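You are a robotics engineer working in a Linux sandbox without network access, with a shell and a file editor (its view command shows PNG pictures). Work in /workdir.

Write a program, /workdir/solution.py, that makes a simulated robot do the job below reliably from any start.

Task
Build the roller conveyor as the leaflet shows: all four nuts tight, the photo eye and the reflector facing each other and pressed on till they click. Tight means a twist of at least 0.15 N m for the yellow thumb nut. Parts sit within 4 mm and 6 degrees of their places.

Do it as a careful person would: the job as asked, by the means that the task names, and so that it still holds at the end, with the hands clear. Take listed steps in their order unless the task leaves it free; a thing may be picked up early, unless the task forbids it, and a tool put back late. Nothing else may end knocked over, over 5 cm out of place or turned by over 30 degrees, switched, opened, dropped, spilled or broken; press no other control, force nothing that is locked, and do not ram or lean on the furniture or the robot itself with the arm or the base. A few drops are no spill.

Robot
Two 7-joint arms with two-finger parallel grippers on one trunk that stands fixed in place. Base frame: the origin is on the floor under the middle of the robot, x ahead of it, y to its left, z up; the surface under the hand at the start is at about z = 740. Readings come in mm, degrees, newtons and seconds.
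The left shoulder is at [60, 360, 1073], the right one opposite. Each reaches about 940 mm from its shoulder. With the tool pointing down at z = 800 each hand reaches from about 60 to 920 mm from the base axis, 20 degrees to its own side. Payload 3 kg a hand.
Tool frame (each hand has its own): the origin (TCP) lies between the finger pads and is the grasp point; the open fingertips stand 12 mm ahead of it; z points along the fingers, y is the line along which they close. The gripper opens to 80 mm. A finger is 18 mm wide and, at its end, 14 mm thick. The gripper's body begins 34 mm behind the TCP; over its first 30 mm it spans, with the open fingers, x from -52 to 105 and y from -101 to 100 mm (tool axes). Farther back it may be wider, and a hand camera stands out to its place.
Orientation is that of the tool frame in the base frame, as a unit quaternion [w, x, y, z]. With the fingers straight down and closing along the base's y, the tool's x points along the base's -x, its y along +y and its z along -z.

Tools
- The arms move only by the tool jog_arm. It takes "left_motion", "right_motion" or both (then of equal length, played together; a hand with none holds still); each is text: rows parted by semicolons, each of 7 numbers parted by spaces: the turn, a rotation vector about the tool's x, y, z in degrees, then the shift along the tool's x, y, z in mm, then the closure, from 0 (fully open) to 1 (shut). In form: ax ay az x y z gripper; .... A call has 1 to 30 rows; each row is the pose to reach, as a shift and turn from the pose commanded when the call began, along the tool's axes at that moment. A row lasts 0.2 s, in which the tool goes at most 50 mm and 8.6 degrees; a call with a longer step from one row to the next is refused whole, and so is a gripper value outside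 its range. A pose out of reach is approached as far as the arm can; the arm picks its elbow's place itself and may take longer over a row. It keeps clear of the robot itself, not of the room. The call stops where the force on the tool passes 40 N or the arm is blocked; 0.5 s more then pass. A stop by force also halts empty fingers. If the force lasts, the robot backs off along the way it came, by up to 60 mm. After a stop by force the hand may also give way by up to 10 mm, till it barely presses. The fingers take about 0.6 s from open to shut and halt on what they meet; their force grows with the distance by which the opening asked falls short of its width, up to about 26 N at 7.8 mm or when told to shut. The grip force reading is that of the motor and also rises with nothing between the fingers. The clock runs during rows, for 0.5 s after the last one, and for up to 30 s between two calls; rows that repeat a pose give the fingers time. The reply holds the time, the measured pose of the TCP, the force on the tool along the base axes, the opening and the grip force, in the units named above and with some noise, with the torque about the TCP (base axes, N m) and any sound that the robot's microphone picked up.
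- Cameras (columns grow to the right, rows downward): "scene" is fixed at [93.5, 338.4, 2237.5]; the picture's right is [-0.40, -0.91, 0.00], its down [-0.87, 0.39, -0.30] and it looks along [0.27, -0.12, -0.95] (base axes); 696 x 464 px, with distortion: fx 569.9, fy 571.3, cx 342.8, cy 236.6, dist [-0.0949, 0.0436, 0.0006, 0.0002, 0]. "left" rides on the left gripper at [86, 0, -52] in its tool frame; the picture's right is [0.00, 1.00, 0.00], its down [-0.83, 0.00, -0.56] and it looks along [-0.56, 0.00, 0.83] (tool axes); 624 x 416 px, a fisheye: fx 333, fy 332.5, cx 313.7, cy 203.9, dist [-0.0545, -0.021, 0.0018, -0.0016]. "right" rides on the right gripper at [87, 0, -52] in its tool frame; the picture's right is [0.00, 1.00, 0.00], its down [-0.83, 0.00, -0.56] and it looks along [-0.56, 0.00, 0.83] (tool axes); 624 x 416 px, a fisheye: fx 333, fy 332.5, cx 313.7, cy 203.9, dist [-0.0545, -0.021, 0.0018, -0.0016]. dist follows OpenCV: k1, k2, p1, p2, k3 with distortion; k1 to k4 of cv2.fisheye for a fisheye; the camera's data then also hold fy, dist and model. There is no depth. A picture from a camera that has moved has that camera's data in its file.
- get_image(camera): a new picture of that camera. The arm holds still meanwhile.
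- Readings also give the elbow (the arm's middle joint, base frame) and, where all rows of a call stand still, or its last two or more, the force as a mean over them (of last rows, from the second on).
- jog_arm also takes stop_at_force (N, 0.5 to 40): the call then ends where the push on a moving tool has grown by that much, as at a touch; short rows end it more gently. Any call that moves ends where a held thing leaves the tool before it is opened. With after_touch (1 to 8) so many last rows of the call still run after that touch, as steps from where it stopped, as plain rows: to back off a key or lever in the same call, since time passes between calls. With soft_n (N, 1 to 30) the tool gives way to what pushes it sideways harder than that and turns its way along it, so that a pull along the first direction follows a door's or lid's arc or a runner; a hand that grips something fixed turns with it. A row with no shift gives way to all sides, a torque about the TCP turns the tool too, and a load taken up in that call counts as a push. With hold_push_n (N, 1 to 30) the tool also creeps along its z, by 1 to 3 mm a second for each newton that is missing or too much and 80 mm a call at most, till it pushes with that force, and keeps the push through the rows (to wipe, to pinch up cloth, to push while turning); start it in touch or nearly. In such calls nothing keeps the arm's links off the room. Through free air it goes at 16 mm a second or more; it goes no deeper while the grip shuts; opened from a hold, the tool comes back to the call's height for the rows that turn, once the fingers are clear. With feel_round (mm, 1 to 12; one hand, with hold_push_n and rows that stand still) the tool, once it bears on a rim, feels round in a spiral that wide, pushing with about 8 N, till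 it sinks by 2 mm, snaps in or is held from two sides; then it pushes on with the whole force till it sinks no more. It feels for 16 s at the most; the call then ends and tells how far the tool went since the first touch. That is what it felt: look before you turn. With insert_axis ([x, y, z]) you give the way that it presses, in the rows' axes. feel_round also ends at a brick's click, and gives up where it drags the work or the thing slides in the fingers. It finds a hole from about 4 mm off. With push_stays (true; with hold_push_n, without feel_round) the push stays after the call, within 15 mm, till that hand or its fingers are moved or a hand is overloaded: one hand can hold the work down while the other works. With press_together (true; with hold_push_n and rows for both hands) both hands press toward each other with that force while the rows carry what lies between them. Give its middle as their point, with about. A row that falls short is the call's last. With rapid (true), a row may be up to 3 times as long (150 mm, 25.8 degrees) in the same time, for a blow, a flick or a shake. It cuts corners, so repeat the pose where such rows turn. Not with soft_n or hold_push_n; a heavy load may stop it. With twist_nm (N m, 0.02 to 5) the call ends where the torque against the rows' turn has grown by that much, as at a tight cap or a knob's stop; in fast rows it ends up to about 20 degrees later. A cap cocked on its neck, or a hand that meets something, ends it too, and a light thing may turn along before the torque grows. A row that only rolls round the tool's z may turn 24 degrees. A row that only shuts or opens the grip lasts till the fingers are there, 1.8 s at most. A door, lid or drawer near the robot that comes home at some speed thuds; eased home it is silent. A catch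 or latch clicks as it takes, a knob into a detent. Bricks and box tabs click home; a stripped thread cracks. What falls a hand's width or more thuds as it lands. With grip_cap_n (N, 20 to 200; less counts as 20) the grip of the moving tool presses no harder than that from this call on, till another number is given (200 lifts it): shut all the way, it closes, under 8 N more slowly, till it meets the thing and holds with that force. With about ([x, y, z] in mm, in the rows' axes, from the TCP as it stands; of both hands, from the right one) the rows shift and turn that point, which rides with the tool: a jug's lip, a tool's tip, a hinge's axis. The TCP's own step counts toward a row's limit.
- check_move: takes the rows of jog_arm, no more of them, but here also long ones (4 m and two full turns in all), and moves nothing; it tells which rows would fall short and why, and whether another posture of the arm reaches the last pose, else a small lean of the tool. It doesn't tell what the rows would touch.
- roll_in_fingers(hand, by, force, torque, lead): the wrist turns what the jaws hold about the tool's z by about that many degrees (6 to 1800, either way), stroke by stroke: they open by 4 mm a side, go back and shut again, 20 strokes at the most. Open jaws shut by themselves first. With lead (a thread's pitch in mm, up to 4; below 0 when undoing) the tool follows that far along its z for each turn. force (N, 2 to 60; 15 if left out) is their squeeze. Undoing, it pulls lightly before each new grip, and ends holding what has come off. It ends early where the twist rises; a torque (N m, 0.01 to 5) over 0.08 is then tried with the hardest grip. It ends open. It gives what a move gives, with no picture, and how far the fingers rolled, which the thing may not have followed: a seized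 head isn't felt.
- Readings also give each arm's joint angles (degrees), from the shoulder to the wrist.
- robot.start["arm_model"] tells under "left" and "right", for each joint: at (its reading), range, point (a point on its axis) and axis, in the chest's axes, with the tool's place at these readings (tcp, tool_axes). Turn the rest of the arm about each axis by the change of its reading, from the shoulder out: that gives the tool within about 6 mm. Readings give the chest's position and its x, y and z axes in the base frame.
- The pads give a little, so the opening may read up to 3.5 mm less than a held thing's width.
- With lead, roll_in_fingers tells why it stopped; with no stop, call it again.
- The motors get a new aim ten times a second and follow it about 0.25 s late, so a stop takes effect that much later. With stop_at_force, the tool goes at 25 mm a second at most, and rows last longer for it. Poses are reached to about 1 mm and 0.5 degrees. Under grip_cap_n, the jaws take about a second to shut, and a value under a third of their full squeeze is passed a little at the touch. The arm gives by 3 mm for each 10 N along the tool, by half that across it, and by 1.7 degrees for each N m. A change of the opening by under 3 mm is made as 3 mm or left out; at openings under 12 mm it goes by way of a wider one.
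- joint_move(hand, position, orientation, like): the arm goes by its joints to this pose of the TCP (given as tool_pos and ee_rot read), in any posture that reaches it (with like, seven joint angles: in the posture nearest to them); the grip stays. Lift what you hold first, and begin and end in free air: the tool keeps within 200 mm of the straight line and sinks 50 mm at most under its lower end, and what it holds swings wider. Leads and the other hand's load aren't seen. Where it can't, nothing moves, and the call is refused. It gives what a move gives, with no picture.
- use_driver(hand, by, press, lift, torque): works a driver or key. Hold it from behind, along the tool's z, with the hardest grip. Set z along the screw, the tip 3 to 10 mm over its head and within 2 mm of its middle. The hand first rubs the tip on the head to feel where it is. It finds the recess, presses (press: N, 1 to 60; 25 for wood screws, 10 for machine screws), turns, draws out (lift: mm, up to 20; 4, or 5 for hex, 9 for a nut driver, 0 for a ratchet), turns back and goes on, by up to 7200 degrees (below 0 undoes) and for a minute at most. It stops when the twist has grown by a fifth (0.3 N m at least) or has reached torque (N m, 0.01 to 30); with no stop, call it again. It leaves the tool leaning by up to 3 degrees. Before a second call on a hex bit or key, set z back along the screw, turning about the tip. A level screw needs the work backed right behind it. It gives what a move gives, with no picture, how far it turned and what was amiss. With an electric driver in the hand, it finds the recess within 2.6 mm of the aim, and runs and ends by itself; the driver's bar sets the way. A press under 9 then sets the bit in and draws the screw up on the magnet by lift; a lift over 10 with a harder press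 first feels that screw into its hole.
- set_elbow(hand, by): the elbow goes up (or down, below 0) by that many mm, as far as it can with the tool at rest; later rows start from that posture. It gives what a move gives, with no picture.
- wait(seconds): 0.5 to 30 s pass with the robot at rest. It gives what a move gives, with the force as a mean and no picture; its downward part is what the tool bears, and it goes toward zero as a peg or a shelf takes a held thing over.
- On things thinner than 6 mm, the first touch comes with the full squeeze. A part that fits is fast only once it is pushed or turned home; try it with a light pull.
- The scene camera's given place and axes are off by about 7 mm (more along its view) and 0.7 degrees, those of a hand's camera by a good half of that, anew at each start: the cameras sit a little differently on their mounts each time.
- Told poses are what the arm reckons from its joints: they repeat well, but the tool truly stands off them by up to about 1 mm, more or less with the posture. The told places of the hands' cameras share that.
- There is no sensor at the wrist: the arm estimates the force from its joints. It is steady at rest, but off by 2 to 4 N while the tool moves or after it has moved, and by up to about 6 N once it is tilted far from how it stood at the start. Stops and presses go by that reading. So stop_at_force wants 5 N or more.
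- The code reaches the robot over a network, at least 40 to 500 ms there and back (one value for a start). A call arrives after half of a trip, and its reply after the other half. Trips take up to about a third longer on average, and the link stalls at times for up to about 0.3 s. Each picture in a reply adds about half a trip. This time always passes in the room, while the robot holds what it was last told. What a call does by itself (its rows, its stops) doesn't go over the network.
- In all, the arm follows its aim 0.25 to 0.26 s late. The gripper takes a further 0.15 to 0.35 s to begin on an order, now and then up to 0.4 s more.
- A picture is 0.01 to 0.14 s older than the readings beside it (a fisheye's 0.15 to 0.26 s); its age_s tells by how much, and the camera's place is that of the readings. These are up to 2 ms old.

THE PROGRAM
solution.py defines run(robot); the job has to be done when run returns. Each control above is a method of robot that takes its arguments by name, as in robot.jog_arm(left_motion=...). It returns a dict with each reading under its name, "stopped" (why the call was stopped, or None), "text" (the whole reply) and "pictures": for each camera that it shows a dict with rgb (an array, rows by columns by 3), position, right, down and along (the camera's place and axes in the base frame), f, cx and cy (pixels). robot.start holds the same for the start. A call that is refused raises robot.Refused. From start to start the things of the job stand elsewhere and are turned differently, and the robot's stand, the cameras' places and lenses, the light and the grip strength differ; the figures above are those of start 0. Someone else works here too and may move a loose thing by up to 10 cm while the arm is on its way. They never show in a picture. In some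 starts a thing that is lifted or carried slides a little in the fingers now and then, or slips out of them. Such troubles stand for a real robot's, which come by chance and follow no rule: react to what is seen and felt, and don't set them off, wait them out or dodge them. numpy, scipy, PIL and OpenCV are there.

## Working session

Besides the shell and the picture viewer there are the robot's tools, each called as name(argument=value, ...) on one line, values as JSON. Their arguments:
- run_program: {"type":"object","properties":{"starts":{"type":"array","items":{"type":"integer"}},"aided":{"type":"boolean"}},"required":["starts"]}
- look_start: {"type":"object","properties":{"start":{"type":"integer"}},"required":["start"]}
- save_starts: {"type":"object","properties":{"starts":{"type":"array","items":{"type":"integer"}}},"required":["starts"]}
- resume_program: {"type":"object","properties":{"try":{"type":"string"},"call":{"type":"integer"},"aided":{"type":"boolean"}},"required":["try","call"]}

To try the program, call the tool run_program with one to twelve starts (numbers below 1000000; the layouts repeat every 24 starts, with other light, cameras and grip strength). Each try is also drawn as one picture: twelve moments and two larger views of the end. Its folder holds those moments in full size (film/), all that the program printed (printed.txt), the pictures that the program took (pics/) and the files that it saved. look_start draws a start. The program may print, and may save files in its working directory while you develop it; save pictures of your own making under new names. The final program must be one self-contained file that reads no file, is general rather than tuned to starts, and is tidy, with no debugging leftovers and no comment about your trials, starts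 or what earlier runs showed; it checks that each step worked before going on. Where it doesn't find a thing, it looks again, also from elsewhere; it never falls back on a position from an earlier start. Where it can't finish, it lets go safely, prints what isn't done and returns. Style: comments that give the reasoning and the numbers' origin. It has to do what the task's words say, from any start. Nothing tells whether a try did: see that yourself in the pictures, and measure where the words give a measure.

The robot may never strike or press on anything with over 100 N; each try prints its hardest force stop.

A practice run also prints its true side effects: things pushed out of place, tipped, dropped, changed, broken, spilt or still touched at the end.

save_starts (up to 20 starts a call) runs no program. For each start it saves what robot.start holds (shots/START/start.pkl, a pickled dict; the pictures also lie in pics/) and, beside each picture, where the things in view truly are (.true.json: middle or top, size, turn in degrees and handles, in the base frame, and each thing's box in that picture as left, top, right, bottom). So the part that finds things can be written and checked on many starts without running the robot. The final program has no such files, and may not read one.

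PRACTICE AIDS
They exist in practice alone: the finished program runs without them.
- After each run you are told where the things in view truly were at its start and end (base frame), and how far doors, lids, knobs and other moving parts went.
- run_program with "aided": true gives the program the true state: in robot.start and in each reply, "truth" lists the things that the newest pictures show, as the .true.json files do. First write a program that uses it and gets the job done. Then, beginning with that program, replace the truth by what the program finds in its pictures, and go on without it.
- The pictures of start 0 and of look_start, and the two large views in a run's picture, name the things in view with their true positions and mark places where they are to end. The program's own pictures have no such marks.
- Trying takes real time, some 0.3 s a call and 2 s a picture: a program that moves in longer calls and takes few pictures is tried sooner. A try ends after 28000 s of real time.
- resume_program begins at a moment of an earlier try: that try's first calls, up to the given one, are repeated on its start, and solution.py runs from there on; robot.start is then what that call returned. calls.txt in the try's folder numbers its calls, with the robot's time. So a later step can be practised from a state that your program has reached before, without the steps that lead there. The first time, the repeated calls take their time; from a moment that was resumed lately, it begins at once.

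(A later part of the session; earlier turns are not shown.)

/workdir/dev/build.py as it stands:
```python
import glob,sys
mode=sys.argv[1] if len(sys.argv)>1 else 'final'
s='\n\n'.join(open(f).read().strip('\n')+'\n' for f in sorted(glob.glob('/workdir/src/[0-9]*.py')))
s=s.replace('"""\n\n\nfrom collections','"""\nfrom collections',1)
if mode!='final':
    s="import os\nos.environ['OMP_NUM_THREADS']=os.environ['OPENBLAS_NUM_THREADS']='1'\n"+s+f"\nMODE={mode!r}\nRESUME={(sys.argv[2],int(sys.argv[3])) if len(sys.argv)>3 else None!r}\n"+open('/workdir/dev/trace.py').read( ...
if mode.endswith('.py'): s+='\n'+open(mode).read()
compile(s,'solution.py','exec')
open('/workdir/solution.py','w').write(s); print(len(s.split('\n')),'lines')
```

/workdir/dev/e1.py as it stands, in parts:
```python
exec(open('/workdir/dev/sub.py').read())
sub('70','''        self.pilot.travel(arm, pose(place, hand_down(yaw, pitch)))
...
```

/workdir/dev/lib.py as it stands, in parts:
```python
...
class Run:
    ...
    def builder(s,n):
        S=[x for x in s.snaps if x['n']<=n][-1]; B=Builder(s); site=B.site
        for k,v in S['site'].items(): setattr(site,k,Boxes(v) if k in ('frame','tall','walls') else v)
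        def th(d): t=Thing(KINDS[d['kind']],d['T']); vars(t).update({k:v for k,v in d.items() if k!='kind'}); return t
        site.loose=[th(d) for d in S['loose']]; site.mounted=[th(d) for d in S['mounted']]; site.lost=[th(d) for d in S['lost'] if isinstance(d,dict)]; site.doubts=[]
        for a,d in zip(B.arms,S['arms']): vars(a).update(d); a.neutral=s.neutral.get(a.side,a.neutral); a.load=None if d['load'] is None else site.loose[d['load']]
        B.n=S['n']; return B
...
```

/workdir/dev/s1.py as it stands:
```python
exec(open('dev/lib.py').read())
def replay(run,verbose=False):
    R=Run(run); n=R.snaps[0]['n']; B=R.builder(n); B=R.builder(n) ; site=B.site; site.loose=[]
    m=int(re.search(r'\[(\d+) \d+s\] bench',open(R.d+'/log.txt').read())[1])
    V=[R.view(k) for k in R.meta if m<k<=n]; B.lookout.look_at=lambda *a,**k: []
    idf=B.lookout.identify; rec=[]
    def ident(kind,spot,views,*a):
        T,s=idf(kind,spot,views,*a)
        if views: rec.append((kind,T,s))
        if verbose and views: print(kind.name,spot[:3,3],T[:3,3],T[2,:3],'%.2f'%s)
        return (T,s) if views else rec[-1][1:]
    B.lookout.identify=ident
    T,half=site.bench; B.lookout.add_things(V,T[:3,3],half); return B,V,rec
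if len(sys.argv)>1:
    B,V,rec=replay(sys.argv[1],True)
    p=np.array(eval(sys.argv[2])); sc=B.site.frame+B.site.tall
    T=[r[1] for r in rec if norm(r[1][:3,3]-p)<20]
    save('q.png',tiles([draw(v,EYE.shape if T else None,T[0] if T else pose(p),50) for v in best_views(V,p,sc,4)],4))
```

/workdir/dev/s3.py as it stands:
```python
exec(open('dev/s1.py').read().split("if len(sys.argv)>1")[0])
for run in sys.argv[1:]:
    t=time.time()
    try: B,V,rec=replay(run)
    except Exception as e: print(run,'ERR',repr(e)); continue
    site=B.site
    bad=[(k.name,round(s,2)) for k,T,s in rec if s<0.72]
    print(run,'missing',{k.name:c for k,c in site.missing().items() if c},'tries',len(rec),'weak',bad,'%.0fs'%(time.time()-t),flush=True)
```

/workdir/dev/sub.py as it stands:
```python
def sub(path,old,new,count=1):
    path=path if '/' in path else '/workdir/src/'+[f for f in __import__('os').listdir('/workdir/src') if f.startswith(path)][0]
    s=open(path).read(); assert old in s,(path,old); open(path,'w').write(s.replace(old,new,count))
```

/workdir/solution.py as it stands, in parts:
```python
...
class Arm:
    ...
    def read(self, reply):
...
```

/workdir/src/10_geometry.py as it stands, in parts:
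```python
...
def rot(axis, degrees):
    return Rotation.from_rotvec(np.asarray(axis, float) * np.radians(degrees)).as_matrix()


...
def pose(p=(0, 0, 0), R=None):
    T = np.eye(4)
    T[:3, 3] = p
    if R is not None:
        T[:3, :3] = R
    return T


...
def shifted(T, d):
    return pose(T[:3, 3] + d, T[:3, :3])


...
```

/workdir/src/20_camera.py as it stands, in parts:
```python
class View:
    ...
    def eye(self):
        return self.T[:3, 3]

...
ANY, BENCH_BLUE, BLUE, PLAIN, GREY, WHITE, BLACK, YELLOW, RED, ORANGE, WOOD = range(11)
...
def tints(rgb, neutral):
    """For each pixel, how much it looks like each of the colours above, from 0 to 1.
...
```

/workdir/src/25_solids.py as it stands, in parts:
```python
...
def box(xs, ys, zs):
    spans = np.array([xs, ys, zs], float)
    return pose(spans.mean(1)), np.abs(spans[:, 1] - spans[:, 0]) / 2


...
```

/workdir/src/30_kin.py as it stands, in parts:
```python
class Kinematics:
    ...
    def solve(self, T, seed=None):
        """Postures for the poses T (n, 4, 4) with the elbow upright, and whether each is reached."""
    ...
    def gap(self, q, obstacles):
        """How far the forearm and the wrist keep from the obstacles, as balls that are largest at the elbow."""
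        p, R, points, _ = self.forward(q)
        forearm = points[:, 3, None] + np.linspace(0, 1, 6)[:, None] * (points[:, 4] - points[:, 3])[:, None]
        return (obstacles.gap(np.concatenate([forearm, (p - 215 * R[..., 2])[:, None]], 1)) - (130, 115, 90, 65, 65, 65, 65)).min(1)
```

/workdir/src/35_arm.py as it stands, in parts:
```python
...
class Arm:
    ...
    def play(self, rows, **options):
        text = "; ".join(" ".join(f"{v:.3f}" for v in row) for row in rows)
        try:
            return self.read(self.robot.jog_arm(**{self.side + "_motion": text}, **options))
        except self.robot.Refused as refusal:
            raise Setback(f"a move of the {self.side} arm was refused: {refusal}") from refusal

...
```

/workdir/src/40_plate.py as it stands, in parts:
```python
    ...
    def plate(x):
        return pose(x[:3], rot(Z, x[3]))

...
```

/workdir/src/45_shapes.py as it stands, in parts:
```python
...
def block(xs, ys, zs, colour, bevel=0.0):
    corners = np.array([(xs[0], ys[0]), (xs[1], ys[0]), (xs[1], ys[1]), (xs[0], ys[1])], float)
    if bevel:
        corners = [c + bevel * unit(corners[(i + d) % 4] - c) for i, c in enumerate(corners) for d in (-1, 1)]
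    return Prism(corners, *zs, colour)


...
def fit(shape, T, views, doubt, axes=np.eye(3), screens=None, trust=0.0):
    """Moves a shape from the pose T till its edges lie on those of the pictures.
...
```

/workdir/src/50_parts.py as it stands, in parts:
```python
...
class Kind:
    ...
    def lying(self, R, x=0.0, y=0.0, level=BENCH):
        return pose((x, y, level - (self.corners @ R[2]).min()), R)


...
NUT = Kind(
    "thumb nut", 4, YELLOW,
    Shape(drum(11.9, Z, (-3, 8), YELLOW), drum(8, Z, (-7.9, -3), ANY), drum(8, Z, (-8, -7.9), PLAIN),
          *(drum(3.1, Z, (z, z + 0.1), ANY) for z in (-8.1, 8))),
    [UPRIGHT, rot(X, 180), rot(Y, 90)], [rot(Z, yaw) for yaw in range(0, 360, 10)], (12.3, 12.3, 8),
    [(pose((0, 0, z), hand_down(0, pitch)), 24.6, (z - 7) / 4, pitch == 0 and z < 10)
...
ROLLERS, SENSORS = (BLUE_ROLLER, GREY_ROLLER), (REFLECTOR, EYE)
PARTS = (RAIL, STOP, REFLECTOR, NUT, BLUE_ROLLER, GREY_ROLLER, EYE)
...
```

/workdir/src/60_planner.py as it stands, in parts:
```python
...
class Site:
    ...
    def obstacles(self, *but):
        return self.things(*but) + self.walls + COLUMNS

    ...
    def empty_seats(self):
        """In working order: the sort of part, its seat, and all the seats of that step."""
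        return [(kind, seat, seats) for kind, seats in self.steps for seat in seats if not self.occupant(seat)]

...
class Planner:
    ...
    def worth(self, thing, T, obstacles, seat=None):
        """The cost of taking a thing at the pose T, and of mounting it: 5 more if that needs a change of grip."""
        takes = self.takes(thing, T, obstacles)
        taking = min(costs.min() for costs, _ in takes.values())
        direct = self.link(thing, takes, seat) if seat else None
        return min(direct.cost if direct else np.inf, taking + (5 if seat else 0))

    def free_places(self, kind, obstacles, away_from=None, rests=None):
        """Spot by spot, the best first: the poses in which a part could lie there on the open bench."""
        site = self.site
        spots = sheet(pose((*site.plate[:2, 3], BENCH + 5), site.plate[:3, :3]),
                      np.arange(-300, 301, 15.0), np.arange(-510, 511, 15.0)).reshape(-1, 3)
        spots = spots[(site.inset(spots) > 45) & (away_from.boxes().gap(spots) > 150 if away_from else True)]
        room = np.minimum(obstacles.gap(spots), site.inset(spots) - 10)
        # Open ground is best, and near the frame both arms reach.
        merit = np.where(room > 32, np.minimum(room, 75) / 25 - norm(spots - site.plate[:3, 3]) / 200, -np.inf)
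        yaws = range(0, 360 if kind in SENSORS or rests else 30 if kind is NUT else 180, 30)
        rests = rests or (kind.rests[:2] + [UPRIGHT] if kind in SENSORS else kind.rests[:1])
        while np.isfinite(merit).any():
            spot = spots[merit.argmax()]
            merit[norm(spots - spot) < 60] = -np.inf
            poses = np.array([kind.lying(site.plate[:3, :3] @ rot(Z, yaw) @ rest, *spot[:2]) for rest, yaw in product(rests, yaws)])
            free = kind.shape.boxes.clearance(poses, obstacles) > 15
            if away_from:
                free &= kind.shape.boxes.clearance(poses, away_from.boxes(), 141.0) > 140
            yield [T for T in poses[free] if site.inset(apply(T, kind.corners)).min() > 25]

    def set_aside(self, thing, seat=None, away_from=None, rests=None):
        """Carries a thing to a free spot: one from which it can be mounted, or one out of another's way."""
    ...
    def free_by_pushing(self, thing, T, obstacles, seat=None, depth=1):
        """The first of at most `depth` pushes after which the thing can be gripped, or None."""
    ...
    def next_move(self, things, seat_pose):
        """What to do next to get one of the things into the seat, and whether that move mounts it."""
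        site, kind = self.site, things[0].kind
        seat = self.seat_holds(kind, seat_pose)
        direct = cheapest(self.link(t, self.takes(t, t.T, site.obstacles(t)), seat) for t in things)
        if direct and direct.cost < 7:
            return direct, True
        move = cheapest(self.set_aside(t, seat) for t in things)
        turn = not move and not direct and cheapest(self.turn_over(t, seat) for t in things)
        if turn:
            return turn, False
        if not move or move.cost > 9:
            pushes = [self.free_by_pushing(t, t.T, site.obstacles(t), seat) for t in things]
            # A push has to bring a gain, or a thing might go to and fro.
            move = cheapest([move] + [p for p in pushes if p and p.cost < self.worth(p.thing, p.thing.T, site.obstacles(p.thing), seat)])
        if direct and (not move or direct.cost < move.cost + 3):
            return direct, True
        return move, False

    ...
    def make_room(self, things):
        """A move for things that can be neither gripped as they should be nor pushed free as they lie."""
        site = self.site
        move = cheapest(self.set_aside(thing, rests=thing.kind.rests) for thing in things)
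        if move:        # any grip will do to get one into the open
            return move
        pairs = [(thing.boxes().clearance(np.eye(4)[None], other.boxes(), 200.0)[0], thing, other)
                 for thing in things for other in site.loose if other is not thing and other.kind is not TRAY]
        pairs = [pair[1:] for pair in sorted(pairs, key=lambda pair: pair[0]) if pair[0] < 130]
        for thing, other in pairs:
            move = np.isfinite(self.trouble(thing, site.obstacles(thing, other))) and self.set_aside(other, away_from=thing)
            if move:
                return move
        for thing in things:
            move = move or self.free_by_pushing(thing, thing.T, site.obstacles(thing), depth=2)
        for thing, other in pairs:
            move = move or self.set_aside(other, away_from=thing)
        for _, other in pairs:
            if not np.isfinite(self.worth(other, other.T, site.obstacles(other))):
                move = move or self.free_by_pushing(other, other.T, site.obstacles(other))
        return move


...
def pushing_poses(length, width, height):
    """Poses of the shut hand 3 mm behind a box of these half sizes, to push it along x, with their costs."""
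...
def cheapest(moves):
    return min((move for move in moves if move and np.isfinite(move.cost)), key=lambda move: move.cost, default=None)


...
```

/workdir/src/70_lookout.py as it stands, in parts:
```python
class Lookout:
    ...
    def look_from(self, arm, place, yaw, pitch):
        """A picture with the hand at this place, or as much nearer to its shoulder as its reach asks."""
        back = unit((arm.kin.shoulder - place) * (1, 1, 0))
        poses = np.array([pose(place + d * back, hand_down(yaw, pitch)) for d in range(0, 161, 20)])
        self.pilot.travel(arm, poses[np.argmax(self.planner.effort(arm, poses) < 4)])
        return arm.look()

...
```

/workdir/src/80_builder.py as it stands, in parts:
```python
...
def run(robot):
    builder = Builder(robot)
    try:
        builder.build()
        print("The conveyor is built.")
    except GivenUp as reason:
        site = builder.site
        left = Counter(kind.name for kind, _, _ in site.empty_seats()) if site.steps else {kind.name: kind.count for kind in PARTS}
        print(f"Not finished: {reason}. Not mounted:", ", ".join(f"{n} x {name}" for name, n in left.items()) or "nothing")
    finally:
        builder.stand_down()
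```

```bash
cd /workdir; cat src/25_solids.py src/30_kin.py src/35_arm.py src/40_plate.py
```

```text
class Boxes:
    """A set of boxes, each a pose and three half sizes: what a hand may hit and what hides things."""

    def __init__(self, items=()):
        self.items = list(items)

    def __add__(self, other):
        return Boxes(self.items + other.items)

    @cached_property
    def arrays(self):
        return np.array([B for B, _ in self.items]).reshape(-1, 4, 4), np.array([h for _, h in self.items]).reshape(-1, 3)

    def moved(self, T):
        return Boxes((T @ B, half) for B, half in self.items)

    def near(self, point, reach):
        B, half = self.arrays
        outside = np.abs(np.einsum("kj,kji->ki", point - B[:, :3, 3], B[:, :3, :3])) - half
        return Boxes(item for item, d in zip(self.items, norm(np.maximum(outside, 0))) if d < reach)

    def gap(self, points):
        """The distance from each point to the nearest box, below zero inside one."""
        nearest = np.full(points.shape[:-1], 1e3, np.float32)
        for B, half in self.items:
            d = np.abs((points - B[:3, 3]) @ B[:3, :3]) - half
            nearest = np.minimum(nearest, norm(np.maximum(d, 0)) + np.minimum(d.max(-1), 0))
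        return nearest

    def clearance(self, poses, obstacles, enough=20.0):
        """How far these boxes keep from the obstacles at each of the poses, by separating axes."""
        least = np.full(len(poses), enough)
        if not len(poses):
            return least
        A, mine = self.arrays
        A = poses[:, None] @ A
        middle = A[..., :3, 3].mean((0, 1))
        for B, half in obstacles.near(middle, (norm(A[..., :3, 3] - middle) + norm(mine)).max() + enough).items:
            t = (A[..., :3, 3] - B[:3, 3]) @ B[:3, :3]
            n, m = np.nonzero(norm(np.maximum(np.abs(t) - half, 0)) - norm(mine) < least[:, None])
            R = A[n, m, :3, :3].transpose(0, 2, 1) @ B[:3, :3]
            axes = np.concatenate([np.broadcast_to(np.eye(3), R.shape), R] + [np.cross(e, R) for e in (X, Y, Z)], 1)
            apart = (np.abs(axes @ t[n, m, :, None]) - np.abs(axes @ R.transpose(0, 2, 1)) @ mine[m, :, None])[..., 0]
            apart = (apart - np.abs(axes) @ half - 1e-3) / (norm(axes) + 1e-6)
            np.minimum.at(least, n, apart.max(1))
        return least

    def hide(self, eye, points, grow=0.0):
        """Whether the line of sight to each point passes through a box."""
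        rays = (points - eye).reshape(-1, 3)
        directions, hidden = unit(rays), np.zeros(len(rays), bool)
        for B, half in self.items:
            middle, radius = B[:3, 3] - eye, norm(half + grow)
            toward = np.flatnonzero(directions @ middle > np.sqrt(norm(middle) ** 2 - radius ** 2)
                                    if norm(middle) > radius else ~hidden)
            if len(toward):
                start, step = -middle @ B[:3, :3], rays[toward] @ B[:3, :3] + 1e-9
                a, b = (-half - grow - start) / step, (half + grow - start) / step
                enter, leave = np.minimum(a, b).max(-1), np.maximum(a, b).min(-1)
                hidden[toward] |= (enter < leave) & (leave > 0) & (enter < 1)
        return hidden.reshape(points.shape[:-1])


def box(xs, ys, zs):
    spans = np.array([xs, ys, zs], float)
    return pose(spans.mean(1)), np.abs(spans[:, 1] - spans[:, 0]) / 2


def frame_boxes():
    items = [box((-95.5, 95.5), (-178, 178), (-PLATE_LEVEL, 0.5))]
    for s in (-1, 1):
        items.append(box((46 * s, 58 * s), (-166, 166), (28.7, BAR_TOP)))
        items.append(box((79 * s, 91 * s), (POST_Y - 8, POST_Y + 8), (0, POST_TOP)))
        items += [box((49 * s, 55 * s), (y - 3, y + 3), (BAR_TOP, STUD_TOP)) for y in STUD_Y]
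        items += [box((47 * s, 57 * s), (y - 5, y + 5), (0, 28.7)) for y in (-152, 0, 152)]
    return Boxes(items)


def leaflet_boxes(T):
    """The sheet, and behind it the prop that it leans on."""
    prop = Boxes([box((20, 195), (-211, 211), (0, 35)), box((110, 195), (-211, 211), (0, 205))])
    return Boxes([box((0, 3), (-211, 211), (0, 297))]).moved(T) + prop.moved(T @ pose(R=rot(Y, -LEAFLET_LEAN)))


def hand_boxes(opening):
    """The hand in its tool frame, measured by touch. The pads are exact; the rest carries 2 mm of margin."""
    items = [box((-21, 21), (-103, 103), (-60, -32.5)), box((-26.5, 26.5), (-103, 103), (-107, -56)),
             box((-54, -20), (-19, 19), (-100, -42.5)), box((-48, 48), (-48, 48), (-215, -95)),
             box((20, 85), (-11, 11), (-100, -69)),                                             # the camera's bracket
             (pose((93, 0, -66), rot(Y, -34)), np.array([14.5, 17, 14.5]))]                     # and its housing
    for s in (-1, 1):
        y = opening / 2
        items += [box((-9, 9), (s * y, s * (y + 14)), (-7, 12)),
                  box((-11, 11), (s * y, s * (y + 18)), (-13, -7)),
                  box((-11, 11), (s * y, s * (y + 27)), (-34, -13))]
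    return Boxes(items)


def hand_screens(opening):
    """The fingers and the hand's body as its own camera sees them, a little enlarged."""
    items = [box((-25, 25), (-105, 105), (-110, -32))]
    for s in (-1, 1):
        y = opening / 2
        items += [box((-10.5, 10.5), (s * (y - 0.5), s * (y + 16)), (-9, 13.5)),
                  box((-12, 12), (s * (y + 4), s * (y + 23)), (-20, -7)),
                  box((-12, 12), (s * (y - 2), s * (y + 30)), (-34, -20))]
    return Boxes(items)
class Kinematics:
    """The arm's chain as robot.start describes it, for choosing postures and foreseeing reach."""

    def __init__(self, model, chest):
        self.at = np.array(model["at"], float)
        self.low, self.high = np.array(model["range"], float).T
        self.axis = np.array(model["axis"], float) @ chest[:3, :3].T
        self.axis /= norm(self.axis)[:, None]
        self.point = apply(chest, model["point"])
        u, _, vt = np.linalg.svd(np.array(model["tool_axes"], float).T)
        self.tool = chest @ pose(model["tcp"], u @ vt)
        self.shoulder = self.point[0]
        self.sense = np.sign(self.axis[0, 2])       # the left arm counts its turns mirrored
        self.cross = np.array([np.cross(np.eye(3), a) for a in self.axis])

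    def forward(self, q):
        """For postures (n, 7): the tool's place and axes, and each joint's point and axis."""
        angle = np.radians(q - self.at)
        R, t = np.tile(np.eye(3), (len(q), 1, 1)), np.zeros((len(q), 3))
        points, axes = [], []
        for j, K in enumerate(self.cross):
            points.append(R @ self.point[j] + t)
            axes.append(R @ self.axis[j])
            a = angle[:, j, None, None]
            R = R @ (np.eye(3) + np.sin(a) * K + (1 - np.cos(a)) * (K @ K))
            t = points[-1] - R @ self.point[j]
        return R @ self.tool[:3, 3] + t, R @ self.tool[:3, :3], np.stack(points, 1), np.stack(axes, 1)

    def poses(self, q):
        return np.array([pose(p, R) for p, R in zip(*self.forward(q)[:2])])

    def solve(self, T, seed=None):
        """Postures for the poses T (n, 4, 4) with the elbow upright, and whether each is reached."""
        p, R = T[:, :3, 3], T[:, :3, :3]
        if seed is None:
            out = p - self.shoulder
            azimuth = np.degrees(np.arctan2(out[:, 1], out[:, 0]))
            yaw = np.degrees(np.arctan2(-R[:, 0, 1], R[:, 1, 1]))
            middle = (self.low[6] + self.high[6]) / 2
            q = np.tile([0.0, 20, 0, 120, 0, 45, 0], (len(T), 1))
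            q[:, 0] = self.sense * azimuth
            q[:, 6] = middle + wrap(self.sense * (azimuth - yaw) - middle)
        else:
            q = seed + np.zeros((len(T), 7))
        low, high = self.low + 4, self.high - 4
        high[3] -= 4                                # a folded forearm would meet the upper arm
        low[3] += 22                                # a straight elbow leaves no reach to correct with
        for step in range(40):
            tp, tR, points, axes = self.forward(q)
            error = np.hstack([(p - tp) / 300, Rotation.from_matrix(R @ tR.transpose(0, 2, 1)).as_rotvec()])
            J = np.concatenate([np.cross(axes, tp[:, None] - points) / 300, axes], 2).transpose(0, 2, 1)
            # The spare freedom keeps joint 3 near zero, which holds the elbow over the arm, off the walls.
            weight = np.array([0, 0, 0.06, 0, 0.015, 0, 0]) * (1 if step < 30 else 0.05)
            H = J.transpose(0, 2, 1) @ J + np.diag(weight ** 2 + 1e-3)
            g = np.einsum("nij,ni->nj", J, error) - weight ** 2 * np.radians(q)
            pinned = ((q <= low) & (g < 0)) | ((q >= high) & (g > 0))
            H += pinned[:, :, None] * np.eye(7) * 1e3
            dq = np.degrees(np.linalg.solve(H, g[..., None])[..., 0])
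            q = np.clip(q + dq * np.minimum(1, 20 / np.maximum(np.abs(dq).max(1, keepdims=True), 1e-9)), low, high)
        return q, norm(error) < 0.004

    def strain(self, q):
        """A cost for postures near a limit or with a twisted wrist, where the robot swings the elbow far out."""
        slack = np.minimum(q - self.low - 22 * (np.arange(7) == 3), self.high - q)
        wrist = q[:, 6] - (self.low[6] + self.high[6]) / 2
        return ((np.maximum(30 - slack, 0) / 20) ** 2).sum(1) + (q[:, 2] / 25) ** 2 + (q[:, 4] / 60) ** 2 + (wrist / 300) ** 2

    def gap(self, q, obstacles):
        """How far the forearm and the wrist keep from the obstacles, as balls that are largest at the elbow."""
        p, R, points, _ = self.forward(q)
        forearm = points[:, 3, None] + np.linspace(0, 1, 6)[:, None] * (points[:, 4] - points[:, 3])[:, None]
        return (obstacles.gap(np.concatenate([forearm, (p - 215 * R[..., 2])[:, None]], 1)) - (130, 115, 90, 65, 65, 65, 65)).min(1)
class Setback(Exception):
    """A step did not go as planned; a fresh look and another try may mend it."""


class GivenUp(Exception):
    """A step cannot be done, so the later ones must not be begun."""


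class Arm:
    """One arm with its hand and camera. Poses are in the base frame, less this arm's own bias."""

    def __init__(self, robot, side):
        start = robot.start
        self.robot, self.side = robot, side
        self.kin = Kinematics(start["arm_model"][side], pose(start["chest position"], np.array(start["chest axes"]).T))
        self.bias = np.zeros(3)
        self.closure = 0.0
        self.neutral = None             # how this hand's camera renders a plain grey
        self.load = self.grip = None    # the thing in the fingers, and its pose in the tool frame
        self.read(start)
        self.aim = self.T.copy()        # the commanded pose, from which the robot counts its rows
        self.told_mount = inv(self.T) @ View(start["pictures"][side]).told
        self.mount = self.told_mount.copy()

    def read(self, reply):
        w, x, y, z = reply[self.side + "_ee_rot"]
        self.T = pose(np.add(reply[self.side + "_tool_pos"], self.bias), Rotation.from_quat([x, y, z, w]).as_matrix())
        self.q = np.array(reply[self.side + "_joint angles"], float)
        self.force = np.array(reply[self.side + "_ft_force"], float)
        self.width = float(reply[self.side + "_width"])
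        self.heard = " ".join(line for line in reply["text"].split("\n") if line.startswith("heard"))
        self.reply = reply
        return reply["stopped"]

    def play(self, rows, **options):
        text = "; ".join(" ".join(f"{v:.3f}" for v in row) for row in rows)
        try:
            return self.read(self.robot.jog_arm(**{self.side + "_motion": text}, **options))
        except self.robot.Refused as refusal:
            raise Setback(f"a move of the {self.side} arm was refused: {refusal}") from refusal

    def glide(self, T, speed=100.0, **options):
        """A straight move at `speed` mm/s, where a degree counts as 4 mm; returns why it stopped, if it did."""
        while True:
            step = inv(self.aim) @ T
            whole = np.r_[turn_vector(step[:3, :3]), step[:3, 3]]
            n = int(max(norm(whole[3:]), 4 * norm(whole[:3])) / (0.2 * speed)) + 1
            rows = [np.r_[whole * k / n, self.closure] for k in range(1, min(n, 30) + 1)]
            stopped = self.play(rows, **options)
            self.aim = self.aim @ nudge(np.r_[rows[-1][3:6], rows[-1][:3]])
            if stopped:
                self.resync()
            if stopped or n <= 30:
                return stopped

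    def resync(self):
        """After a call that ended where it chose, the robot counts its rows from about where it stands."""
        turned = norm(turn_vector(self.T[:3, :3] @ self.aim[:3, :3].T)) > 1
        self.aim = pose(self.T[:3, 3], (self.T if turned else self.aim)[:3, :3])

    def move(self, T, speed=100.0, **options):
        # After a stop by force the robot may count from a pose some mm off its own, which one more go mends.
        for _ in range(2):
            stopped = self.glide(T, speed, **options)
            if stopped:
                raise Setback(f"the {self.side} arm was stopped: {stopped}")
            if apart(self.T, T)[0] < 6:
                return
            self.resync()
        raise Setback(f"the {self.side} arm does not get to its pose")

    def settle(self, T, tolerance):
        """Goes to T so that the fingers or their load stand within the tolerance, as seen from above.

        Each move ends off by some tenths of a mm, mostly by chance: so it corrects by a part and goes anew."""
        points = apply(self.grip, self.load.kind.corners) if self.load else 10 * CORNERS
        offset = np.zeros(6)
        for attempt in range(8):
            guard = {"stop_at_force": 12} if self.load and not attempt else {}      # a seat may be taken already
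            self.move(pose(T[:3, 3] + offset[:3] + attempt % 2 * Z, rot(offset[3:], 1) @ T[:3, :3]), 50, **guard)
            if norm((apply(T, points) - apply(self.T, points))[:, :2]).max() < tolerance + 0.04 * attempt:
                break
            offset = 0.6 * (offset + np.r_[(T - self.T)[:3, 3], turn_vector(T[:3, :3] @ self.T[:3, :3].T)])

    def lower(self, level, force, speed=15.0):
        """Straight down to the height `level`, or till it bears with the force; returns why it stopped, if it did."""
        return self.glide(shifted(self.aim, (level - self.aim[2, 3]) * Z), speed, stop_at_force=force)

    def feel_in(self, force):
        """From a rim that the load bears on: feels round for the hole, and presses down into it."""
        self.play([np.r_[np.zeros(6), self.closure]] * 2, hold_push_n=force, feel_round=3, insert_axis=(-self.aim[2, :3]).tolist())
        self.resync()

    def turned(self, degrees):
        return self.aim @ pose(R=rot(Z, degrees))

    def roll(self, degrees):
        """Runs a nut down its thread (M6, so a pitch of 1 mm), stroke by stroke. It ends with the fingers open."""
        stopped = self.read(self.robot.roll_in_fingers(hand=self.side, by=degrees, force=15, torque=0.25, lead=1.0))
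        self.resync()
        self.closure = 1 - self.width / 80
        return stopped

    def wring(self):
        """Grips a nut hard and turns on till the pads slip. Returns the twist that the nut has taken, in N m.

        Under load the reading scatters by 0.1 N m and fades within seconds. So it is taken after each of
        several short steps, and against that after a like step with open fingers."""
        opening, twists = self.width, []
        self.move(self.turned(-30))
        for step in range(7):
            self.move(self.turned(7), 40)
            twists.append(self.reply[self.side + "_moment"][2])
            if step == 0:
                self.fingers(0)
        self.fingers(opening)
        return np.mean(twists[2:]) - twists[0]

    def is_held_fast(self):
        """A light pull: whether the load keeps the hand from rising."""
        level = self.T[2, 3]
        self.glide(shifted(self.aim, 5 * Z), 8, stop_at_force=10)
        fast = self.T[2, 3] < level + 1.5
        self.move(shifted(self.aim, (level - self.aim[2, 3]) * Z * fast), 20)
        return fast

    def swing(self, T, q):
        """Through free air by the joints, into the posture q."""
        x, y, z, w = Rotation.from_matrix(T[:3, :3]).as_quat()
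        try:
            stopped = self.read(self.robot.joint_move(hand=self.side, position=(T[:3, 3] - self.bias).tolist(),
                                                      orientation=[w, x, y, z], like=np.asarray(q).tolist()))
        except self.robot.Refused:
            return self.move(T, 150)
        self.aim = T.copy()
        if stopped:
            self.resync()
            raise Setback(f"the {self.side} arm was stopped: {stopped}")

    def fingers(self, opening):
        self.closure = 1 - opening / 80
        self.play([np.r_[np.zeros(6), self.closure]] * 2)

    def look(self):
        self.read(self.robot.wait(seconds=0.5))     # a picture is up to 0.26 s old, and has to show the hand at rest
        view = View(self.robot.get_image(camera=self.side)["pictures"][self.side])
        view.tool = shifted(view.told @ inv(self.told_mount), self.bias)
        view.T = view.tool @ self.mount
        view.opening, view.neutral = self.width, self.neutral
        return view

    def body(self):
        """The hand with what it holds, in the tool frame."""
        return hand_boxes(self.width) + (self.load.kind.shape.boxes.moved(self.grip) if self.load else Boxes())
def darkness(grey, size):
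    """How much darker than its surroundings each spot narrower than `size` pixels is, from 0 to 1."""
    around = cv2.morphologyEx(grey, cv2.MORPH_CLOSE, np.ones((size, size), np.uint8))
    return np.clip(1 - grey / np.maximum(around, 25), 0, 1)


def find_plate(view):
    """The plate's pose by sliding its hole pattern over a top view, and the share of holes that fit."""
    xs, ys = np.arange(-330.0, 330), np.arange(-480.0, 480)
    grey = view.rgb.astype(np.float32).mean(2)

    def holes_on(frame):
        uv = view.project(sheet(frame, xs, ys))
        return (np.minimum(darkness(view.sample(grey, uv), 9), 0.4) * view.inside(uv)).astype(np.float32)

    # The grid's spectrum gives its turn and its apparent pitch, and so the plate's distance.
    frame = pose((630, 0, BENCH + PLATE_LEVEL))
    spectrum = np.abs(np.fft.fft2(holes_on(frame), (2048, 2048)))
    yaw, scale = np.meshgrid(np.arange(-40, 40, 0.1), np.arange(0.9, 1.1, 0.002))
    wave = 2048 / (PITCH * scale) * np.exp(1j * np.radians(yaw))
    power = np.prod([ndimage.map_coordinates(spectrum, [w.real, w.imag], order=1, mode="grid-wrap")
                     for w in (wave, wave * 1j)], 0)
    k = power.argmax()
    level = view.eye[2] + (frame[2, 3] - view.eye[2]) / scale.flat[k]
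    frame = pose((630, 0, level), rot(Z, yaw.flat[k]))
    pattern = np.zeros((221, 385), np.float32)
    for x in HOLE_X:
        pattern[int(round(110 + x)), np.round(192 + HOLE_Y).astype(int)] = 1
    # A hole is darker than the sheet half a pitch beside it; shadows and edges cancel out this way.
    pattern = cv2.GaussianBlur(pattern - np.roll(pattern, (6, 6), (0, 1)), (0, 0), 1.0)
    score = cv2.matchTemplate(holes_on(frame), pattern, cv2.TM_CCORR)
    i, j = np.unravel_index(score.argmax(), score.shape)
    plate = register(view, frame @ pose((xs[i + 110], ys[j + 192], 0)))[0]
    if plate is None:
        return None, 0.0
    # The grid repeats, so the match may be whole holes off. The right shift is the one in which
    # holes show just where the bars would not hide them.
    spots = sheet(plate, (np.arange(23) - 11) * PITCH, (np.arange(36) - 17.5) * PITCH)
    middle = view.sample(grey, view.project(spots))
    beside = [view.sample(grey, view.project(spots + plate[:3, :2] @ d)) for d in ((6, 0), (-6, 0), (0, 6), (0, -6))]
    hole = (middle < 0.8 * np.min(beside, 0)) * 2.0 - 1
    hole *= view.inside(view.project(spots))
    choices = []
    for i in range(9):
        for j in range(9):
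            T = plate @ pose(((i - 4) * PITCH, (j - 4) * PITCH, 0))
            seen = ~frame_boxes().moved(T).hide(view.eye, spots[i:i + 15, j:j + 28] + 2 * Z)
            choices.append(((hole[i:i + 15, j:j + 28] * seen).sum() / 420, T))
    score, plate = max(choices, key=lambda c: c[0])
    return plate, score


def register(view, plate):
    """Where the plate is in this view, to about 0.1 mm, given its pose within a third of a pitch.

    Returns the pose and the number of holes it rests on, or (None, 0)."""
    cell = 25
    steps = (np.arange(cell) - cell // 2) * PITCH / cell
    xs, ys = (HOLE_X[:, None] + steps).ravel(), (HOLE_Y[:, None] + steps).ravel()
    holes = sheet(np.eye(4), HOLE_X, HOLE_Y).reshape(-1, 3)
    grey = view.rgb.astype(np.float32).mean(2)
    u, v = np.meshgrid(steps, steps, indexing="ij")
    border = np.maximum(np.abs(u), np.abs(v)) > 4.6

    def cells(image):
        return image.reshape(15, cell, 28, cell).transpose(0, 2, 1, 3).reshape(-1, cell, cell)

    change = np.zeros(6)
    for attempt in range(4):
        T = plate @ nudge(change)
        uv = view.project(sheet(T, xs, ys))
        top = view.sample(grey, uv)
        seen = cells(view.inside(uv)).all((1, 2))
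        if seen.sum() < 20:
            return None, 0
        if attempt == 0:
            mean = cells(darkness(top, 17))[seen].mean(0)
            change[:2] = [np.angle((mean * np.exp(2j * np.pi * w / PITCH)).sum()) * PITCH / (2 * np.pi) for w in (u, v)]
            continue
        patch = cells(top)
        bright = np.maximum(np.median(patch[:, border], 1), 20)[:, None, None]
        dark = 1 - patch / bright
        weight = np.clip(dark - 0.2, 0, 0.4) * ~border
        total = weight.sum((1, 2)) + 1e-6
        du, dv = (weight * u).sum((1, 2)) / total, (weight * v).sum((1, 2)) / total
        area = total / 0.4 * (PITCH / cell) ** 2
        # Only whole holes on a clean piece of sheet count: a half hidden one would seem displaced.
        good = seen & (area > 9) & (area < 34) & (np.percentile(np.abs(dark[:, border]), 96, 1) < 0.22)
        if good.sum() < 14:
            return None, 0
        found = view.project(apply(T, holes + np.c_[du, dv, 0 * du]))[good]

        def error(c):
            # The weak pull toward the given pose only matters where few holes are seen.
            return np.r_[(view.project(apply(plate @ nudge(c), holes[good])) - found).ravel(), c[:3] / 15, c[3:] / 1.5]

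        fit = least_squares(error, change, loss="cauchy", f_scale=0.4)
        change = fit.x
        count = int((norm(fit.fun[:-6].reshape(-1, 2)) < 0.6).sum())
    return (plate @ nudge(change), count) if count >= 14 else (None, 0)


def fit_mount(sightings):
    """The plate's pose and the camera's error on its mount, from (camera pose, plate as it seemed) pairs.

    The scales are the scatter of single sightings and, for the mount, what the task says of it."""
    def plate(x):
        return pose(x[:3], rot(Z, x[3]))

    def error(x):
        misses = [inv(plate(x)) @ T @ nudge(x[4:]) @ inv(T) @ seen for T, seen in sightings]
        misses = [np.r_[M[:3, 3] / 0.3, turn_vector(M[:3, :3]) / 0.1] for M in misses]
        return np.r_[np.ravel(misses), (x[2] - BENCH - PLATE_LEVEL) / 2, x[4:] / [3, 3, 7, 0.3, 0.3, 0.3]]

    first = sightings[0][1]
    x = least_squares(error, np.r_[first[:3, 3], heading(first[:3, 0]), np.zeros(6)], loss="soft_l1").x
    return plate(x), nudge(x[4:])
```

```bash
cd /workdir; python dev/build.py; wc solution.py; awk 'length>125 {print FILENAME":"FNR": "length": "$0}' src/*.py; python - <<'E'
import ast,re,collections
s=open('/workdir/solution.py').read()
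t=ast.parse(s)
defs=set()
for n in ast.walk(t):
    if isinstance(n,(ast.FunctionDef,ast.ClassDef)): defs.add(n.name)
    if isinstance(n,ast.Name) and isinstance(n.ctx,ast.Store): defs.add(n.id)
    if isinstance(n,ast.Attribute) and isinstance(n.ctx,ast.Store): defs.add(n.attr)
    if isinstance(n,ast.arg): defs.add(n.arg)
    if isinstance(n,ast.alias): defs.add(n.asname or n.name)
used=set()
for n in ast.walk(t):
    if isinstance(n,ast.Name) and isinstance(n.ctx,ast.Load): used.add(n.id)
    if isinstance(n,ast.Attribute) and isinstance(n.ctx,ast.Load): used.add(n.attr)
print(sorted(defs-used))
# per function unused
for f in ast.walk(t):
    if isinstance(f,ast.FunctionDef):
        st={n.id for n in ast.walk(f) if isinstance(n,ast.Name) and isinstance(n.ctx,ast.Store)}|{a.arg for a in f.args.args}
        ld={n.id for n in ast.walk(f) if isinstance(n,ast.Name) and isinstance(n.ctx,ast.Load)}
        u=st-ld-{'_','self'}
        if u: print(f.name,u)
E
```

```text
2174 lines
  2173  15252 114953 solution.py
src/20_camera.py:18: 128:         return [np.rint(255 * image).astype(np.uint8) for image in tints(self.rgb, self.neutral)]     # as bytes, to save memory
src/30_kin.py:66: 126:         return ((np.maximum(30 - slack, 0) / 20) ** 2).sum(1) + (q[:, 2] / 25) ** 2 + (q[:, 4] / 60) ** 2 + (wrist / 300) ** 2
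src/30_kin.py:72: 132:         return (obstacles.gap(np.concatenate([forearm, (p - 215 * R[..., 2])[:, None]], 1)) - (130, 115, 90, 65, 65, 65, 65)).min(1)
src/35_arm.py:91: 131:         self.play([np.r_[np.zeros(6), self.closure]] * 2, hold_push_n=force, feel_round=3, insert_axis=(-self.aim[2, :3]).tolist())
src/45_shapes.py:178: 126:                 step = np.linalg.solve(slopes.T @ (weight[:, None] * slopes) + np.eye(len(x)), slopes.T @ (weight * miss) - x)
src/50_parts.py:90: 126:     block((-11.8, 11.8), (-11.6, 11.6), (-20.8, -11), ORANGE, 1.2), block((-6.6, 6.8), (-11.6, 11.6), (-11, 20), ORANGE, 0.8),
src/55_search.py:83: 132:         T, score = fit(kind.shape, T, views, [doubt, doubt, free, 0 if kind in ROLLERS else free, free, spin], axes, screens, trust)
src/60_planner.py:157: 132:             poses = np.array([kind.lying(site.plate[:3, :3] @ rot(Z, yaw) @ rest, *spot[:2]) for rest, yaw in product(rests, yaws)])
src/60_planner.py:237: 128:             starts, costs = pushing_poses(*(kind.bulk if kind is NUT else np.abs(D[:3, :3].T @ T[:3, :3]) @ kind.bulk).round(1))
src/60_planner.py:287: 137:             move = cheapest([move] + [p for p in pushes if p and p.cost < self.worth(p.thing, p.thing.T, site.obstacles(p.thing), seat)])
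src/60_planner.py:301: 134:                 move = self.set_aside(thing) or self.free_by_pushing(thing, thing.T, site.obstacles(thing)) or self.make_room([thing])
src/65_pilot.py:24: 135:             sides = np.array([shifted(P, share * (Q - P)[:3, 3]) for P, Q in ((up, start), (over, end)) for share in (0, 0.3, 0.6, 1)])
src/70_lookout.py:51: 129:             views += [self.look_from(arm, *spot) for spot in (((x - 70, y, 970), 0, -3), ((x + 70, y + 300 * side, 1090), 0, -8),
src/70_lookout.py:111: 127:         site.bench = chart.frame @ pose(((near + far) / 2, (right + left) / 2, 0)), np.array([far - near, left - right, 0]) / 2
src/80_builder.py:302: 131:         left = Counter(kind.name for kind, _, _ in site.empty_seats()) if site.steps else {kind.name: kind.count for kind in PARTS}
['_', '__add__', '__init__', 'run']
```

```bash
cd /workdir; cat > /tmp/e.py <<'E'
exec(open('dev/sub.py').read())
sub('20','''        return [np.rint(255 * image).astype(np.uint8) for image in tints(self.rgb, self.neutral)]     # as bytes, to save memory
''','''        """How much each pixel looks like each colour; kept as bytes, since a search holds many pictures."""
        return [np.rint(255 * image).astype(np.uint8) for image in tints(self.rgb, self.neutral)]
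''')
sub('30','''        return ((np.maximum(30 - slack, 0) / 20) ** 2).sum(1) + (q[:, 2] / 25) ** 2 + (q[:, 4] / 60) ** 2 + (wrist / 300) ** 2
''','''        twist = (q[:, 2] / 25) ** 2 + (q[:, 4] / 60) ** 2 + (wrist / 300) ** 2
        return ((np.maximum(30 - slack, 0) / 20) ** 2).sum(1) + twist
''')
sub('30','''        return (obstacles.gap(np.concatenate([forearm, (p - 215 * R[..., 2])[:, None]], 1)) - (130, 115, 90, 65, 65, 65, 65)).min(1)
''','''        balls = np.concatenate([forearm, (p - 215 * R[..., 2])[:, None]], 1)
        return (obstacles.gap(balls) - (130, 115, 90, 65, 65, 65, 65)).min(1)
''')
sub('35','''        self.play([np.r_[np.zeros(6), self.closure]] * 2, hold_push_n=force, feel_round=3, insert_axis=(-self.aim[2, :3]).tolist())
''','''        self.stand(hold_push_n=force, feel_round=3, insert_axis=(-self.aim[2, :3]).tolist())
''')
sub('35','''        self.play([np.r_[np.zeros(6), self.closure]] * 2)
''','''        self.stand()
''')
sub('35','''    def glide(self, T, speed=100.0, **options):
''','''    def stand(self, **options):
        self.play([np.r_[np.zeros(6), self.closure]] * 2, **options)

    def glide(self, T, speed=100.0, **options):
''')
sub('45','''                step = np.linalg.solve(slopes.T @ (weight[:, None] * slopes) + np.eye(len(x)), slopes.T @ (weight * miss) - x)
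''','''                stiffness = slopes.T @ (weight[:, None] * slopes) + np.eye(len(x))
                step = np.linalg.solve(stiffness, slopes.T @ (weight * miss) - x)
''')
sub('50','''    block((-11.8, 11.8), (-11.6, 11.6), (-20.8, -11), ORANGE, 1.2), block((-6.6, 6.8), (-11.6, 11.6), (-11, 20), ORANGE, 0.8),
''','''    block((-11.8, 11.8), (-11.6, 11.6), (-20.8, -11), ORANGE, 1.2),
    block((-6.6, 6.8), (-11.6, 11.6), (-11, 20), ORANGE, 0.8),
''')
sub('55','''        T, score = fit(kind.shape, T, views, [doubt, doubt, free, 0 if kind in ROLLERS else free, free, spin], axes, screens, trust)
''','''        roll = 0 if kind in ROLLERS else free
        T, score = fit(kind.shape, T, views, [doubt, doubt, free, roll, free, spin], axes, screens, trust)
''')
sub('60','''        while np.isfinite(merit).any():
''','''        turns = [site.plate[:3, :3] @ rot(Z, yaw) @ rest for rest, yaw in product(rests, yaws)]
        while np.isfinite(merit).any():
''')
sub('60','''            poses = np.array([kind.lying(site.plate[:3, :3] @ rot(Z, yaw) @ rest, *spot[:2]) for rest, yaw in product(rests, yaws)])
''','''            poses = np.array([kind.lying(R, *spot[:2]) for R in turns])
''')
sub('60','''            starts, costs = pushing_poses(*(kind.bulk if kind is NUT else np.abs(D[:3, :3].T @ T[:3, :3]) @ kind.bulk).round(1))
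''','''            bulk = kind.bulk if kind is NUT else np.abs(D[:3, :3].T @ T[:3, :3]) @ kind.bulk
            starts, costs = pushing_poses(*bulk.round(1))
''')
sub('60','''            pushes = [self.free_by_pushing(t, t.T, site.obstacles(t), seat) for t in things]
            # A push has to bring a gain, or a thing might go to and fro.
            move = cheapest([move] + [p for p in pushes if p and p.cost < self.worth(p.thing, p.thing.T, site.obstacles(p.thing), seat)])
''','''            for thing in things:
                case = thing, thing.T, site.obstacles(thing), seat
                push = self.free_by_pushing(*case)
                if push and push.cost < self.worth(*case):      # without a gain a thing might go to and fro
                    move = cheapest([move, push])
''')
sub('60','''                move = self.set_aside(thing) or self.free_by_pushing(thing, thing.T, site.obstacles(thing)) or self.make_room([thing])
''','''                move = (self.set_aside(thing) or self.free_by_pushing(thing, thing.T, site.obstacles(thing))
                        or self.make_room([thing]))
''')
sub('65','''            sides = np.array([shifted(P, share * (Q - P)[:3, 3]) for P, Q in ((up, start), (over, end)) for share in (0, 0.3, 0.6, 1)])
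''','''            sides = np.array([shifted(P, share * (Q - P)[:3, 3])
                              for P, Q in ((up, start), (over, end)) for share in (0, 0.3, 0.6, 1)])
''')
sub('70','''            views += [self.look_from(arm, *spot) for spot in (((x - 70, y, 970), 0, -3), ((x + 70, y + 300 * side, 1090), 0, -8),
                                                             ((390, y + 300 * side, 1080), 0, -25))]
''','''            views += [self.look_from(arm, place, 0, pitch) for place, pitch in (
                ((x - 70, y, 970), -3), ((x + 70, y + 300 * side, 1090), -8), ((390, y + 300 * side, 1080), -25))]
''')
sub('70','''        site.bench = chart.frame @ pose(((near + far) / 2, (right + left) / 2, 0)), np.array([far - near, left - right, 0]) / 2
''','''        middle, half = box((near, far), (right, left), (0, 0))
        site.bench = chart.frame @ middle, half
''')
sub('80','''        site = builder.site
        left = Counter(kind.name for kind, _, _ in site.empty_seats()) if site.steps else {kind.name: kind.count for kind in PARTS}
        print(f"Not finished: {reason}. Not mounted:", ", ".join(f"{n} x {name}" for name, n in left.items()) or "nothing")
''','''        done = Counter(thing.kind for thing in builder.site.mounted)
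        left = [f"{kind.count - done[kind]} x {kind.name}" for kind in PARTS if done[kind] < kind.count]
        print(f"Not finished: {reason}. Not mounted:", ", ".join(left) or "nothing")
''')
E
python /tmp/e.py; python dev/build.py;  awk 'length>122 {print FILENAME":"FNR": "length": "$0}' src/*.py; cat dev/p1.py | head -50
```

```text
2190 lines
src/45_shapes.py:155: 124:             across_edges(view, view.project(apply(here, p)), normal, colour, reach) for view, p, normal, colour in traces)))
src/55_search.py:174: 125:     nuts = np.array([(x + a, y + b) for x in (-BAR_X, BAR_X) for y in STUD_Y for a, b in ((7, 0), (-7, 0), (0, 7), (0, -7))])
src/55_search.py:180: 125:     posts = colour_at(blueness, on_panel(np.array([[-POST_X], [POST_X]]), POST_Y + np.arange(-6, 7, 3.0), shifts[k])).mean(1)
src/60_planner.py:129: 124:         return Carry(costs[a, k] + thing.misses, thing, self.arms[a], thing.kind.widths[k], take, put @ inv(take) @ thing.T)
src/60_planner.py:177: 123:                 onward = self.link(thing, self.holds(kind, settled(kind, T), obstacles, least=5.0), seat) if seat else None
src/60_planner.py:326: 124:             move = np.isfinite(self.trouble(thing, site.obstacles(thing, other))) and self.set_aside(other, away_from=thing)
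src/70_lookout.py:190: 124:         for thing in [t for t in site.loose if t.boxes().gap(spot) < reach and not any(t is arm.load for arm in self.arms)]:
exec(open('/workdir/dev/lib.py').read())
W=pickle.load(open('/workdir/dev/w2.pkl','rb'))
COL={'blue roller':(40,80,255),'grey roller':(150,150,150),'guide rail':(255,255,255),'thumb nut':(255,220,0),'end stop':(255,0,0),'photo eye':(0,0,0),'reflector':(255,130,0),'tray':(190,140,80)}
def topview(site,k=0.5):
    im=np.full((int(720*k),int(1220*k),3),(70,110,140),np.uint8); P=site.plate
    def put(bx,c):
        for B,h in bx.items:
            p=apply(inv(P),apply(B,h*CORNERS)); uv=np.c_[610-p[:,1],430-p[:,0]]*k
            cv2.fillConvexPoly(im,cv2.convexHull((uv*8).astype(np.int32)),c,cv2.LINE_AA,3)
    f=site.frame; put(Boxes(f.items[:1]),(110,120,110)); put(Boxes(f.items[1:]),(200,200,200)); put(site.tall,(220,215,200))
    for t in sorted(site.loose+site.mounted,key=lambda t:t.kind is not TRAY): put(t.kind.shape.boxes.moved(t.T),COL[t.kind.name])
    return im
def make(s):
    r,th=W[s]; R=Run(r); B=R.builder(R.snaps[0]['n']); B.site.loose=[Thing(KINDS[n],T) for n,T in th]; return B
def simulate(s,stop=None):
    B=make(s); site=B.site; out=[]; t0=time.time(); extra=[0]
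    at=lambda T: '(%.0f,%.0f)'%tuple(apply(inv(site.plate),T[:3,3])[:2])
    def perform(m,seat=None):
        tag=m.thing.kind.name.replace(' roller','').split()[-1]
        if seat is not None:
            if m.cost>5: out.append(f'{tag}:{m.arm.side[0]}{m.cost:.0f}')
            site.loose.remove(m.thing); site.mounted.append(Thing(m.thing.kind,site.plate@seat)); return
        extra[0]+=1
        if isinstance(m,Push):
            out.append(f'[push {tag}{at(m.thing.T)} {norm(m.stroke):.0f}@{heading(m.stroke):.0f} c{m.cost:.0f}]'); m.thing.T=shifted(m.thing.T,m.stroke-3*unit(m.stroke))
        else:
            out.append(f'[{tag}{at(m.thing.T)}>{at(m.target)} c{m.cost:.0f}]'); m.thing.T=m.target
    def loud(m,seat=None):
        perform(m,seat)
        if LOUD: print('%.0fs'%(time.time()-t0),m.thing.kind.name,'mount %.0f'%m.cost if seat is not None else out[-1],flush=True)
    B.perform=loud; fails=[]
    for kind,seats in leaflet_steps([5,7],1):
        for seat in seats:
            try: B.fill(kind,seat,seats)
            except GivenUp as e:
                t=[t for t in site.loose if t.kind is kind]; out.append('FAIL '+kind.name+''.join(at(x.T) for x in t)); fails.append(kind.name)
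                if stop: return B,seat
                site.loose.remove(t[0])
    print(s,'%.0fs'%(time.time()-t0),extra[0],fails,' '.join(out) if fails or VERBOSE else '',flush=True)
    return B,None
VERBOSE=LOUD=False
#MAIN
if 1:
    args=sys.argv[1:]; VERBOSE='v' in args; LOUD='l' in args; args=[a for a in args if a not in 'vl']; L=sorted(W)
    for s in (L[0::2] if args==['a'] else L[1::2] if args==['b'] else map(int,args)): simulate(s)
```

```bash
cd /workdir; export OMP_NUM_THREADS=1; (timeout 500 python dev/p1.py 0 1 > /tmp/a.txt 2>&1 &) ; timeout 500 python dev/s3.py 035_start112 034_start64; sleep 20; cat /tmp/a.txt; python dev/build.py full; df -h /workdir | tail -1
```

```text
035_start112 missing {'photo eye': 1} tries 23 weak [('photo eye', np.float64(0.61)), ('photo eye', 0.0), ('photo eye', 0.0), ('photo eye', 0.0), ('photo eye', 0.0)] 16s
034_start64 missing {'photo eye': 1} tries 21 weak [('photo eye', np.float64(0.65)), ('photo eye', 0.0), ('photo eye', 0.0)] 14s
0 27s 2 [] 
2316 lines
/dev/vda        252G  7.3G   74G   9% /
```

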